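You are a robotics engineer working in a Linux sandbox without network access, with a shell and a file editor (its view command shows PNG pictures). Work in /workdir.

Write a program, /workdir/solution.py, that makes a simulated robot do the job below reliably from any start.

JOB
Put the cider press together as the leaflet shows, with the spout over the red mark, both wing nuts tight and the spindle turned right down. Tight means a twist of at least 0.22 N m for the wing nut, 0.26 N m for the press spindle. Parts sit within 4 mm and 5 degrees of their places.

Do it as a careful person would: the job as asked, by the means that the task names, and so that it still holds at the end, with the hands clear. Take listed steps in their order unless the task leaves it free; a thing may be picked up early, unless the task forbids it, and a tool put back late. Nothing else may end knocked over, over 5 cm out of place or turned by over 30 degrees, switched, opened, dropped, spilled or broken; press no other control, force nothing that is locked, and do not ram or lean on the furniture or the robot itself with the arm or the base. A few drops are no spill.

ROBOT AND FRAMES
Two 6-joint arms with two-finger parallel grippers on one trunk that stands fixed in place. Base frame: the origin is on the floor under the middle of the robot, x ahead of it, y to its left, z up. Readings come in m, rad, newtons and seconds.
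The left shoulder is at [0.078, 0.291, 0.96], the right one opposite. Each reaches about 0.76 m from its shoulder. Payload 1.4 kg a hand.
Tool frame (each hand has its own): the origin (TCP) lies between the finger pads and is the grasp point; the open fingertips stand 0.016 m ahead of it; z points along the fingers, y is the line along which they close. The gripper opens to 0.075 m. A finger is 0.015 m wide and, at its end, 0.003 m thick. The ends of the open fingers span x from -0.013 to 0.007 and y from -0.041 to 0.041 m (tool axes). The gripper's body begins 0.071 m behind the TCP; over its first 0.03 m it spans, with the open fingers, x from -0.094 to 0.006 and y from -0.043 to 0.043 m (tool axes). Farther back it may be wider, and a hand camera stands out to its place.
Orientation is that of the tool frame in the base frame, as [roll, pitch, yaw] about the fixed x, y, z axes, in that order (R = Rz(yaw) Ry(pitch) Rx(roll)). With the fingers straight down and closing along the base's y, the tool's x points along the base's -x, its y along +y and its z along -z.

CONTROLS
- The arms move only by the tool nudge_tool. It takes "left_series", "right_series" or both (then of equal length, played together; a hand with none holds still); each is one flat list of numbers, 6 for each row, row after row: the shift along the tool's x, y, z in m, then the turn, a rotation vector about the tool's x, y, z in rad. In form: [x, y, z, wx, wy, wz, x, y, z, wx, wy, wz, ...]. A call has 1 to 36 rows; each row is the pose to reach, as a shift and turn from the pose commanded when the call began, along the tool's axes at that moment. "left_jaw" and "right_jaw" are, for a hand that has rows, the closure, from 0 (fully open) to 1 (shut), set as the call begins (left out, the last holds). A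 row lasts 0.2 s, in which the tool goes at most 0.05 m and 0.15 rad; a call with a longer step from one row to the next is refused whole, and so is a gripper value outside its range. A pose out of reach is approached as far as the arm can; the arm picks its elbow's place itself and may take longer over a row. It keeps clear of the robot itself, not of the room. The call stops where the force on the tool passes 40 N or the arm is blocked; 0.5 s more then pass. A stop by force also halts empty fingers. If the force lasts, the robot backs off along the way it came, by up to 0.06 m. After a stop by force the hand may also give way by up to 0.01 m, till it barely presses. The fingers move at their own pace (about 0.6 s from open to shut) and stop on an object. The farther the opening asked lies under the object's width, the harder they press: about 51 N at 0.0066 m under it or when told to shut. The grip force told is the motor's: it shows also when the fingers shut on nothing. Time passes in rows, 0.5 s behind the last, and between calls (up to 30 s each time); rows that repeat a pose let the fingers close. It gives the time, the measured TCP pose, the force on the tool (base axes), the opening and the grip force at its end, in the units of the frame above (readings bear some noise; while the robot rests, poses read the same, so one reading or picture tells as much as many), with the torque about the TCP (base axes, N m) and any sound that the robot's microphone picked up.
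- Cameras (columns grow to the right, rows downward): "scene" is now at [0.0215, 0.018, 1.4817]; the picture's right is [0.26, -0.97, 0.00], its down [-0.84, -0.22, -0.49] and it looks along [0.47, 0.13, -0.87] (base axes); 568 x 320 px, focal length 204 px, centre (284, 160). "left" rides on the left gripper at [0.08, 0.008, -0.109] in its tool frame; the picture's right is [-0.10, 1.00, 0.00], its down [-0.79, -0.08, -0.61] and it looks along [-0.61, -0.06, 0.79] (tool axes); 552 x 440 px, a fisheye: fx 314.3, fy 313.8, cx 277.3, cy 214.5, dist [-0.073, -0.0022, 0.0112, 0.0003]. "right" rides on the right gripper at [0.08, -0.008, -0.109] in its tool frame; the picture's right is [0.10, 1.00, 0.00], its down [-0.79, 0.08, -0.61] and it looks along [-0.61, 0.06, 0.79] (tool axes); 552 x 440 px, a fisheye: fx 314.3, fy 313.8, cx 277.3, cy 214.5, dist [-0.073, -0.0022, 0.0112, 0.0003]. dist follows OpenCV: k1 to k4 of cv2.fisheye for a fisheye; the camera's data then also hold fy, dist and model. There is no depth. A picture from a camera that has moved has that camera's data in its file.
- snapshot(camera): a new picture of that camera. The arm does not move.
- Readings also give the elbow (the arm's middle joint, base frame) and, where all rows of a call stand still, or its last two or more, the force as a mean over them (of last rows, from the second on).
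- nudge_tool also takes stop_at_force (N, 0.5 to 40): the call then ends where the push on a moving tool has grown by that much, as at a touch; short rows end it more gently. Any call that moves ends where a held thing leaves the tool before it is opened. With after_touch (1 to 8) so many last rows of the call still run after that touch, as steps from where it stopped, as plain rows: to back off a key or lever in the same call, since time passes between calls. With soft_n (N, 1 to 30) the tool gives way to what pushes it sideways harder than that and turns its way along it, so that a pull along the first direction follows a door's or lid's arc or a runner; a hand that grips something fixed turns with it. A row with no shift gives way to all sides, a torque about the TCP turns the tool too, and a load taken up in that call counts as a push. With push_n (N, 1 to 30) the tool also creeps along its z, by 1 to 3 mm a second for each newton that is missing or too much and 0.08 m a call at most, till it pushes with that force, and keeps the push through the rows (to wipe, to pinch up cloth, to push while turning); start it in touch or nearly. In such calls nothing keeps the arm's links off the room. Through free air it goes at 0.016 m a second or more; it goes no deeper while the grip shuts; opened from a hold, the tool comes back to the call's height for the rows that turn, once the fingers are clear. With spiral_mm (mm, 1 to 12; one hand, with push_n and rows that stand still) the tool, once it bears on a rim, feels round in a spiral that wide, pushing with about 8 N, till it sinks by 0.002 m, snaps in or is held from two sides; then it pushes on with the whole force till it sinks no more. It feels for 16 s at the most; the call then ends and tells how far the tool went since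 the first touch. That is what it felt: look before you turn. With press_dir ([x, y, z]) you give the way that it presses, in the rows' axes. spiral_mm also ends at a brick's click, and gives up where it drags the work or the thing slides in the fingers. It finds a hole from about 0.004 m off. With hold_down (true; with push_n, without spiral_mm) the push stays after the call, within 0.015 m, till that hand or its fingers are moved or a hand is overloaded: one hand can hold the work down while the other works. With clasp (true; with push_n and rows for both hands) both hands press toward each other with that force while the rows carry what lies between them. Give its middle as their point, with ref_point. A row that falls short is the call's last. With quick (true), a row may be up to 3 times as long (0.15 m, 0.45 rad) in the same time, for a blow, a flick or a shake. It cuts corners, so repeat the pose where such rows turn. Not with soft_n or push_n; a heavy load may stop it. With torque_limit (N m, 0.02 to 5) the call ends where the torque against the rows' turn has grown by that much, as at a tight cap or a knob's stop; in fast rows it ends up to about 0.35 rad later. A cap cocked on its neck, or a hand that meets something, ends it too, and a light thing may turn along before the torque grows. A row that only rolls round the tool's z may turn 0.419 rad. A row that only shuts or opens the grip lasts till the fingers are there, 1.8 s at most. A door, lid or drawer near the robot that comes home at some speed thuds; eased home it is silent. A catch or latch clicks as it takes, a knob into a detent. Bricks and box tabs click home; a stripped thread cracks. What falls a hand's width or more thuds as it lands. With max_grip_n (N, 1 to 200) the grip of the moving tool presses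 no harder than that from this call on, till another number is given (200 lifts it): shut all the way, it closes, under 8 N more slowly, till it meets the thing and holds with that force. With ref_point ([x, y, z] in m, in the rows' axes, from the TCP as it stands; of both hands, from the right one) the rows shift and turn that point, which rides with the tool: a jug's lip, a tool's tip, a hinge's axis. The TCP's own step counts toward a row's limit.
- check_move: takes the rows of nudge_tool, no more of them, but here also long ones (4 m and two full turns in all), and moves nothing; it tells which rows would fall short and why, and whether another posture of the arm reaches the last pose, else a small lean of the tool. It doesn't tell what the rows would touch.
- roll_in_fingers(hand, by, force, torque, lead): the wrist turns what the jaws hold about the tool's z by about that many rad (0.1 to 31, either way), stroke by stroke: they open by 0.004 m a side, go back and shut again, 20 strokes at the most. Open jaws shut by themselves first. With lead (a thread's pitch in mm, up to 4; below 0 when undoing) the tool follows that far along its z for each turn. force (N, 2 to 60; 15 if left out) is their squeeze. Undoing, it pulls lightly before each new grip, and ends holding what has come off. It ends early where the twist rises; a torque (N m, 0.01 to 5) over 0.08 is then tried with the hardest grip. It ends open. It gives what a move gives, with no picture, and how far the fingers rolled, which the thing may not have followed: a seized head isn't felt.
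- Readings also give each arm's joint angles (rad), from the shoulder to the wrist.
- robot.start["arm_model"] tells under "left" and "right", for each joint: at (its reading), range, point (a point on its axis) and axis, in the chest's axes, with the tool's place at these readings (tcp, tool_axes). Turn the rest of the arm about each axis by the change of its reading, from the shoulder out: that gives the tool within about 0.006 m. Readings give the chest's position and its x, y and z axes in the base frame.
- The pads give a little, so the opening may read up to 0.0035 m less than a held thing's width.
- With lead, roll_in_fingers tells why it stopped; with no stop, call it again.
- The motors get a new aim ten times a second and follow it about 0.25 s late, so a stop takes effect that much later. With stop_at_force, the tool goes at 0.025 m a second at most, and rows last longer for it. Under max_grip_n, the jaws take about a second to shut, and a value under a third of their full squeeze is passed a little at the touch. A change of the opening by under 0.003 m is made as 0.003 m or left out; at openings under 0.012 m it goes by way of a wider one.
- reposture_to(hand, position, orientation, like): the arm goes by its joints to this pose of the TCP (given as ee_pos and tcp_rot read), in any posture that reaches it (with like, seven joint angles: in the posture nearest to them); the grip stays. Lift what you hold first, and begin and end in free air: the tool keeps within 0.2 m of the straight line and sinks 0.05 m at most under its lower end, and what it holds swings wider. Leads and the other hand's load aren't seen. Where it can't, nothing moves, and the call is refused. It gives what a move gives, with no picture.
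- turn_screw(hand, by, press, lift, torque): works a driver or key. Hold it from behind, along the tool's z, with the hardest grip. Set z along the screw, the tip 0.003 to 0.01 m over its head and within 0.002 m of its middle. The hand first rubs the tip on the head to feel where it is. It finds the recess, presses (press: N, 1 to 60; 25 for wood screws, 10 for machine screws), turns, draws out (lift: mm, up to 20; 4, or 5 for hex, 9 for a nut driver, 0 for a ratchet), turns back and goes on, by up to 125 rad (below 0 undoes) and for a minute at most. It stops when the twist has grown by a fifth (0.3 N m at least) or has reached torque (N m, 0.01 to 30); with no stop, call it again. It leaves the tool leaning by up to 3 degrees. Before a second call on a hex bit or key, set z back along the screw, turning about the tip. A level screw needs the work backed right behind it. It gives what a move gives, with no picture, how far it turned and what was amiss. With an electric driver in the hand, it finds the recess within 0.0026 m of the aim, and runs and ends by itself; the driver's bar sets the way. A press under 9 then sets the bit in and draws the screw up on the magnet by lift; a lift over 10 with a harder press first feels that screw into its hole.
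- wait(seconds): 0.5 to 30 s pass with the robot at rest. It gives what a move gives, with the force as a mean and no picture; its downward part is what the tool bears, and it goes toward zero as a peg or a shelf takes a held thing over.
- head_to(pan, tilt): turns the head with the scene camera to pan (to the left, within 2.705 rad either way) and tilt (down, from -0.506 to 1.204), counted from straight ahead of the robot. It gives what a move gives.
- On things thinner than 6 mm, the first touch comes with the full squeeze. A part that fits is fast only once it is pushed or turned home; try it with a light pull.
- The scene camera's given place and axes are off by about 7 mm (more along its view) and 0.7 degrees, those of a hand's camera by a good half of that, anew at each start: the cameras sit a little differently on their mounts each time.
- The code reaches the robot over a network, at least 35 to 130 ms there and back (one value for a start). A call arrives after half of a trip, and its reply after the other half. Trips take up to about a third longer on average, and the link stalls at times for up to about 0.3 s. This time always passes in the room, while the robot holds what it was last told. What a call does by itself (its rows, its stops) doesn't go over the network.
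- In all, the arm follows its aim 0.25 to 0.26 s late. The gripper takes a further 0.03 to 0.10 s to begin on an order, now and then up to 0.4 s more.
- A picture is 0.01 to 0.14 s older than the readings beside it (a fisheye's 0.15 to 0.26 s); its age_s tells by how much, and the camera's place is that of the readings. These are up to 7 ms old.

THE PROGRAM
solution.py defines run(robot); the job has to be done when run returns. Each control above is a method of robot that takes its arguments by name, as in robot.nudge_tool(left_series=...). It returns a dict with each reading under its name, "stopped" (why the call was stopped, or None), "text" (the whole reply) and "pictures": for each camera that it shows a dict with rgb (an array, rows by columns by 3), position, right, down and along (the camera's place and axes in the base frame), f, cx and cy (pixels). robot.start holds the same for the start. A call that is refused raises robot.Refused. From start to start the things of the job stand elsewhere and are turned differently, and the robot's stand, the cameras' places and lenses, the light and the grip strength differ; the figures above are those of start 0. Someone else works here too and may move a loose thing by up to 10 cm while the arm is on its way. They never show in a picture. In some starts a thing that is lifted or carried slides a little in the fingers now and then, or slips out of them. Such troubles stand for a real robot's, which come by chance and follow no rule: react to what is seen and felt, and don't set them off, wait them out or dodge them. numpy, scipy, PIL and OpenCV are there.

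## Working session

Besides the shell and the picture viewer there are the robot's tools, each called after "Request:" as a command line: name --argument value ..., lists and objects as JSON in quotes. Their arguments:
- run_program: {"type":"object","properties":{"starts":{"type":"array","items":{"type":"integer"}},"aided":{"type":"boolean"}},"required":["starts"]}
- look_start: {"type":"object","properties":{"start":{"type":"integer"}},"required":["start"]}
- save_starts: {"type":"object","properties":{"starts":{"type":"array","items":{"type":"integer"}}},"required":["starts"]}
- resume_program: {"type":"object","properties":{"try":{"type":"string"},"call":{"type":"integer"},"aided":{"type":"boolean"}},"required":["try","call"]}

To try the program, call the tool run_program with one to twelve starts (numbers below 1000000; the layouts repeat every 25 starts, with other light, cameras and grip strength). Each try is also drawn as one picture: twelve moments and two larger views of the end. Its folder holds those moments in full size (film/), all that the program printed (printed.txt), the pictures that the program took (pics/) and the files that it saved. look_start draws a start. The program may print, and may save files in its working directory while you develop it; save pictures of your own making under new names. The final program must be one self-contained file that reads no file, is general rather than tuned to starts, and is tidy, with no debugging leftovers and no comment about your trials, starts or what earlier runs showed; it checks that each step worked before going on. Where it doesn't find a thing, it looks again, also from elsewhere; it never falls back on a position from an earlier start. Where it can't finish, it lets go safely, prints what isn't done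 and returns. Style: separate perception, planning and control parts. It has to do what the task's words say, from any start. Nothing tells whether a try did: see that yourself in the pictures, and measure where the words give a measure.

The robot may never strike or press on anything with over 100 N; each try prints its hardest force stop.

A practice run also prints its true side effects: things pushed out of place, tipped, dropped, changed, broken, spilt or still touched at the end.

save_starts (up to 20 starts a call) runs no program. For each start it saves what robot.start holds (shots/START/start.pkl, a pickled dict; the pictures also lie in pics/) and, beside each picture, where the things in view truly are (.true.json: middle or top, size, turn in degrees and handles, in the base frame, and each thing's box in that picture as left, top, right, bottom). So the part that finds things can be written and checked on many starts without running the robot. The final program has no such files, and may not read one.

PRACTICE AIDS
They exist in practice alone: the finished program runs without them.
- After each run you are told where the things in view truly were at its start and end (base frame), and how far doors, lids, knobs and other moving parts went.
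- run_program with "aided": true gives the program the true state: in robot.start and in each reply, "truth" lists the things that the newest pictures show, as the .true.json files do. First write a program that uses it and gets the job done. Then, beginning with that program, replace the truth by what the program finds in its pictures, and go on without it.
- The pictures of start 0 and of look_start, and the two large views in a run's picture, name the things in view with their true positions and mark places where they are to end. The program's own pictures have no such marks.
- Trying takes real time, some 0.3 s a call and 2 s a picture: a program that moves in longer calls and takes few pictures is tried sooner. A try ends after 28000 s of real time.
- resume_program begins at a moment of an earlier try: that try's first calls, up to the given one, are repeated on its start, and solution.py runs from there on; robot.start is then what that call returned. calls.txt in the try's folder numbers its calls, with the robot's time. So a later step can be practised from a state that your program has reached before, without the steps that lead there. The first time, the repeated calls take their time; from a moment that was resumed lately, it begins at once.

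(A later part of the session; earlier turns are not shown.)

```bash
cd /workdir && grep -n "TIGHT" solution.py; awk '/def screw_home|def tighten|def turn_home|def stroke/{p=1} p{print; n++} n>130{exit}' src/50_job.py; grep -n "    def " src/50_job.py | cut -c1-110
```

```text
2037:    SNUG, TIGHT = 0.17, 0.4         # the twists, in N m, at which quick and slow strokes end
2436:                turned, firm = self.stroke(body, 0.9, 0.008, self.TIGHT, 0.0)
    def stroke(self, body, most, speed, limit, push):
        """Pinches the screw, turns it as far as the arm or the limit lets, and lets go."""
        side, grasp, run = self.planner.stroke(body, most, self.busy)
        hand = self.use(side)
        self.go(hand, shift(z=CLEAR) @ plumb(body.pose) @ grasp.pose, grasp.opening)
        self.see_screw(hand, body)
        self.grasp = grasp
        hand.glide(plumb(body.pose) @ grasp.pose, 0.008, 0.0012)
        self.pinch(hand, body, grasp)
        turned, firm = self.twist(hand, body, run - 0.03, speed, limit, push)
        held = abs(hand.opening - grasp.width + 0.001) < 0.0035
        self.release(hand, CLEAR)
        after = plumb(body.pose) @ screwed(body.kind, turned)
        after[:2, 3] = nearest_seat(self.world, body)[:2, 3]
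        self.world.put(body, after, resting(0.0004, 0.06 if held else 0.3, 0.0008, 0.004), self.world["frame"])
        self.world.jostle(0.00005)
        return turned, firm and held

    def screw_down(self, body):
        """Turns the screw till it is home and holds against the full twist. Tells whether it does."""
        thread, total, snug = THREADS[body.kind], 0.0, False
        most = 2 * np.pi * (3 + (body.pose[2, 3] - TABLE - thread.home) / thread.pitch)
        for _ in range(80):
            if snug:
                turned, firm = self.stroke(body, 0.9, 0.008, self.TIGHT, 0.0)
            else:
                turned, firm = self.stroke(body, 3.4, 0.035, self.SNUG, 0.0025 if total < 7 else 0.0005)
            total += turned
            if snug and firm and body.pose[2, 3] - TABLE < thread.home + 0.003:
                return True
            snug = firm
            if total > most and not firm:
                return False
        raise Trouble(f"the {body.kind} doesn't get tight")

    # ---- the whole

    def free_hands(self):
        """Puts back what a hand holds, or else draws the hand away from what it was at."""
        hand = self.hands[self.busy]
        if self.world.load(hand.side):
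            self.set_aside(hand, self.world.load(hand.side), self.source)
        elif self.grasp:
            self.release(hand)

    def recover(self, troubled=False):
        """Frees the hands, finds what is lost, and after a trouble makes sure that the press stands where it stood."""
        self.free_hands()
        lost = [body for body in self.world.known() if not body.sure]
        if lost:
            self.rise(self.hands[self.busy])
            around = lost[0].pose[:3, 3]
            for body in lost:
                self.finder.lose(body)
            self.survey(around, 0.13)
        elif not all(body.sure for body in self.world.bodies):
            due = next((body for body in self.world.parts() if not body.fitted), None)
            if due and due.pose is None and self.world["frame"].sure:
                self.search_press(due)
            self.survey(*NEAR_HANDS)
        elif troubled:
            self.inspect(self.world["frame"])

    def keep_at(self, task, body, patience):
        """Takes the task up again after each trouble. A part in the press counts as lost at the third miss."""
        self.planner.shunned, missed, tries, troubled = [], [], 0, False
        while tries < patience:
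            try:
                self.recover(troubled)
                troubled = False
                if task(body):
                    return
                tries += 1
            except Trouble as trouble:
                print(f"Trying again: {trouble}.")
                tries, troubled = tries + trouble.tries, True
                self.planner.shunned.append(self.hands[self.busy].tool)
                missed += [lost for lost in trouble.lost if lost.fitted]
                for lost in trouble.lost:
                    lost.sure = lost.fitted and lost.kind != "frame" and missed.count(lost) < 3
        raise Trouble(f"the {body.kind} didn't get into its place")

    def fit(self, body):
        """Tells whether the part is in its seat, a screw after turning it tight. If not, carries it one move on."""
        if body.fitted and (self.screw_down(body) if body.kind in THREADS else self.sits(body)):
            return True
        limits = {} if body.fitted else STRAIGHTENED.get(body.kind, {})
        if not any(self.straighten(other, limit) for kind, limit in limits.items() for other in self.world.all(kind)):
            self.carry(body)
        return False

    def fetch(self, body):
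        """Hauls a later part nearer, if a hand gets at it now."""
        haul = self.planner.haul(body, (1.0, 0.6))
        if haul:
            self.haul(body, haul)
        return True

    def straighten(self, body, limit):
        """Shifts a part of the stack back into its seat if it has been moved, and tells whether it did."""
        if not body.fitted or not self.strays(body, limit) or self.mended.count(body) == 5:
            return False
        self.mended.append(body)
        move = self.seen_astray(body, limit) and self.planner.handle(body)
        if move:
            self.shift_home(self.use(move.side), body, move)
            self.inspect(body)
        return bool(move)

    def withdraw(self):
        for action in [self.free_hands] + [functools.partial(self.park, hand) for hand in self.hands.values()]:
            try:
                action()
            except Trouble as trouble:
                print(f"While withdrawing: {trouble}.")

    def step(self, body, barred):
        """Fits a part, after fetching those later ones that the hands couldn't get at once their turn has come."""
        for other in barred:
            with contextlib.suppress(Trouble):
                self.keep_at(self.fetch, other, 5)
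        self.mended = []
        self.keep_at(self.fit, body, 40)

    def build(self):
        steps = self.world.parts()
        try:
            self.get_ready()
            with contextlib.suppress(Trouble):
                self.survey(*NEAR_HANDS, ["right"] * 3 + ["left"] * 3)
            self.recover()
18:    def __init__(self, robot):
27:    def go(self, hand, T, opening=None):
38:    def rise(self, hand):
41:    def park(self, hand):
46:    def use(self, side):
54:    def picture(self, hand):
59:    def look(self, hand, *expected, picture=None, least=World.AGREES):
67:    def inspect(self, body):
82:    def get_ready(self):
100:    def survey(self, around, reach, first=()):
131:    def search_press(self, body):
145:    def reach_for(self, hand, body, grasp, approach, least_ease):
160:    def pinch(self, hand, body, grasp, play=0.0035):
168:    def release(self, hand, rise=None):
174:    def grab(self, hand, body, grasp):
180:    def pick(self, hand, body, grasp):
186:    def catch(self, hand, body, grasp):
190:        def approach(share):
196:    def haul(self, body, haul):
209:    def bring(self, hand, body, goal, tolerance):
212:    def line_up(self, hand, body, goal, height, aside=np.zeros(3)):
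222:    def enters(self, hand, body, goal, entry, aside):
231:    def centred(self, hand, body, goal, tolerance):
241:    def start_screw(self, hand, body, goal):
258:    def set_down(self, hand, body, goal):
266:    def seat(self, hand, body):
275:            def goal():
291:    def set_aside(self, hand, body, spot=None):
301:    def let_go(self, hand, body, rest, base=None):
317:    def shift_home(self, hand, body, move):
334:    def strays(self, body, distance, angle=0.058, creep=CREEP / 2):
339:    def seen_astray(self, body, *limits):
345:    def sits(self, body):
351:    def carry(self, body):
371:    def twist(self, hand, body, angle, speed, limit, push=0.0):
380:    def see_screw(self, hand, body):
391:    def stroke(self, body, most, speed, limit, push):
409:    def screw_down(self, body):
428:    def free_hands(self):
436:    def recover(self, troubled=False):
454:    def keep_at(self, task, body, patience):
473:    def fit(self, body):
482:    def fetch(self, body):
489:    def straighten(self, body, limit):
500:    def withdraw(self):
507:    def step(self, body, barred):
515:    def build(self):
```

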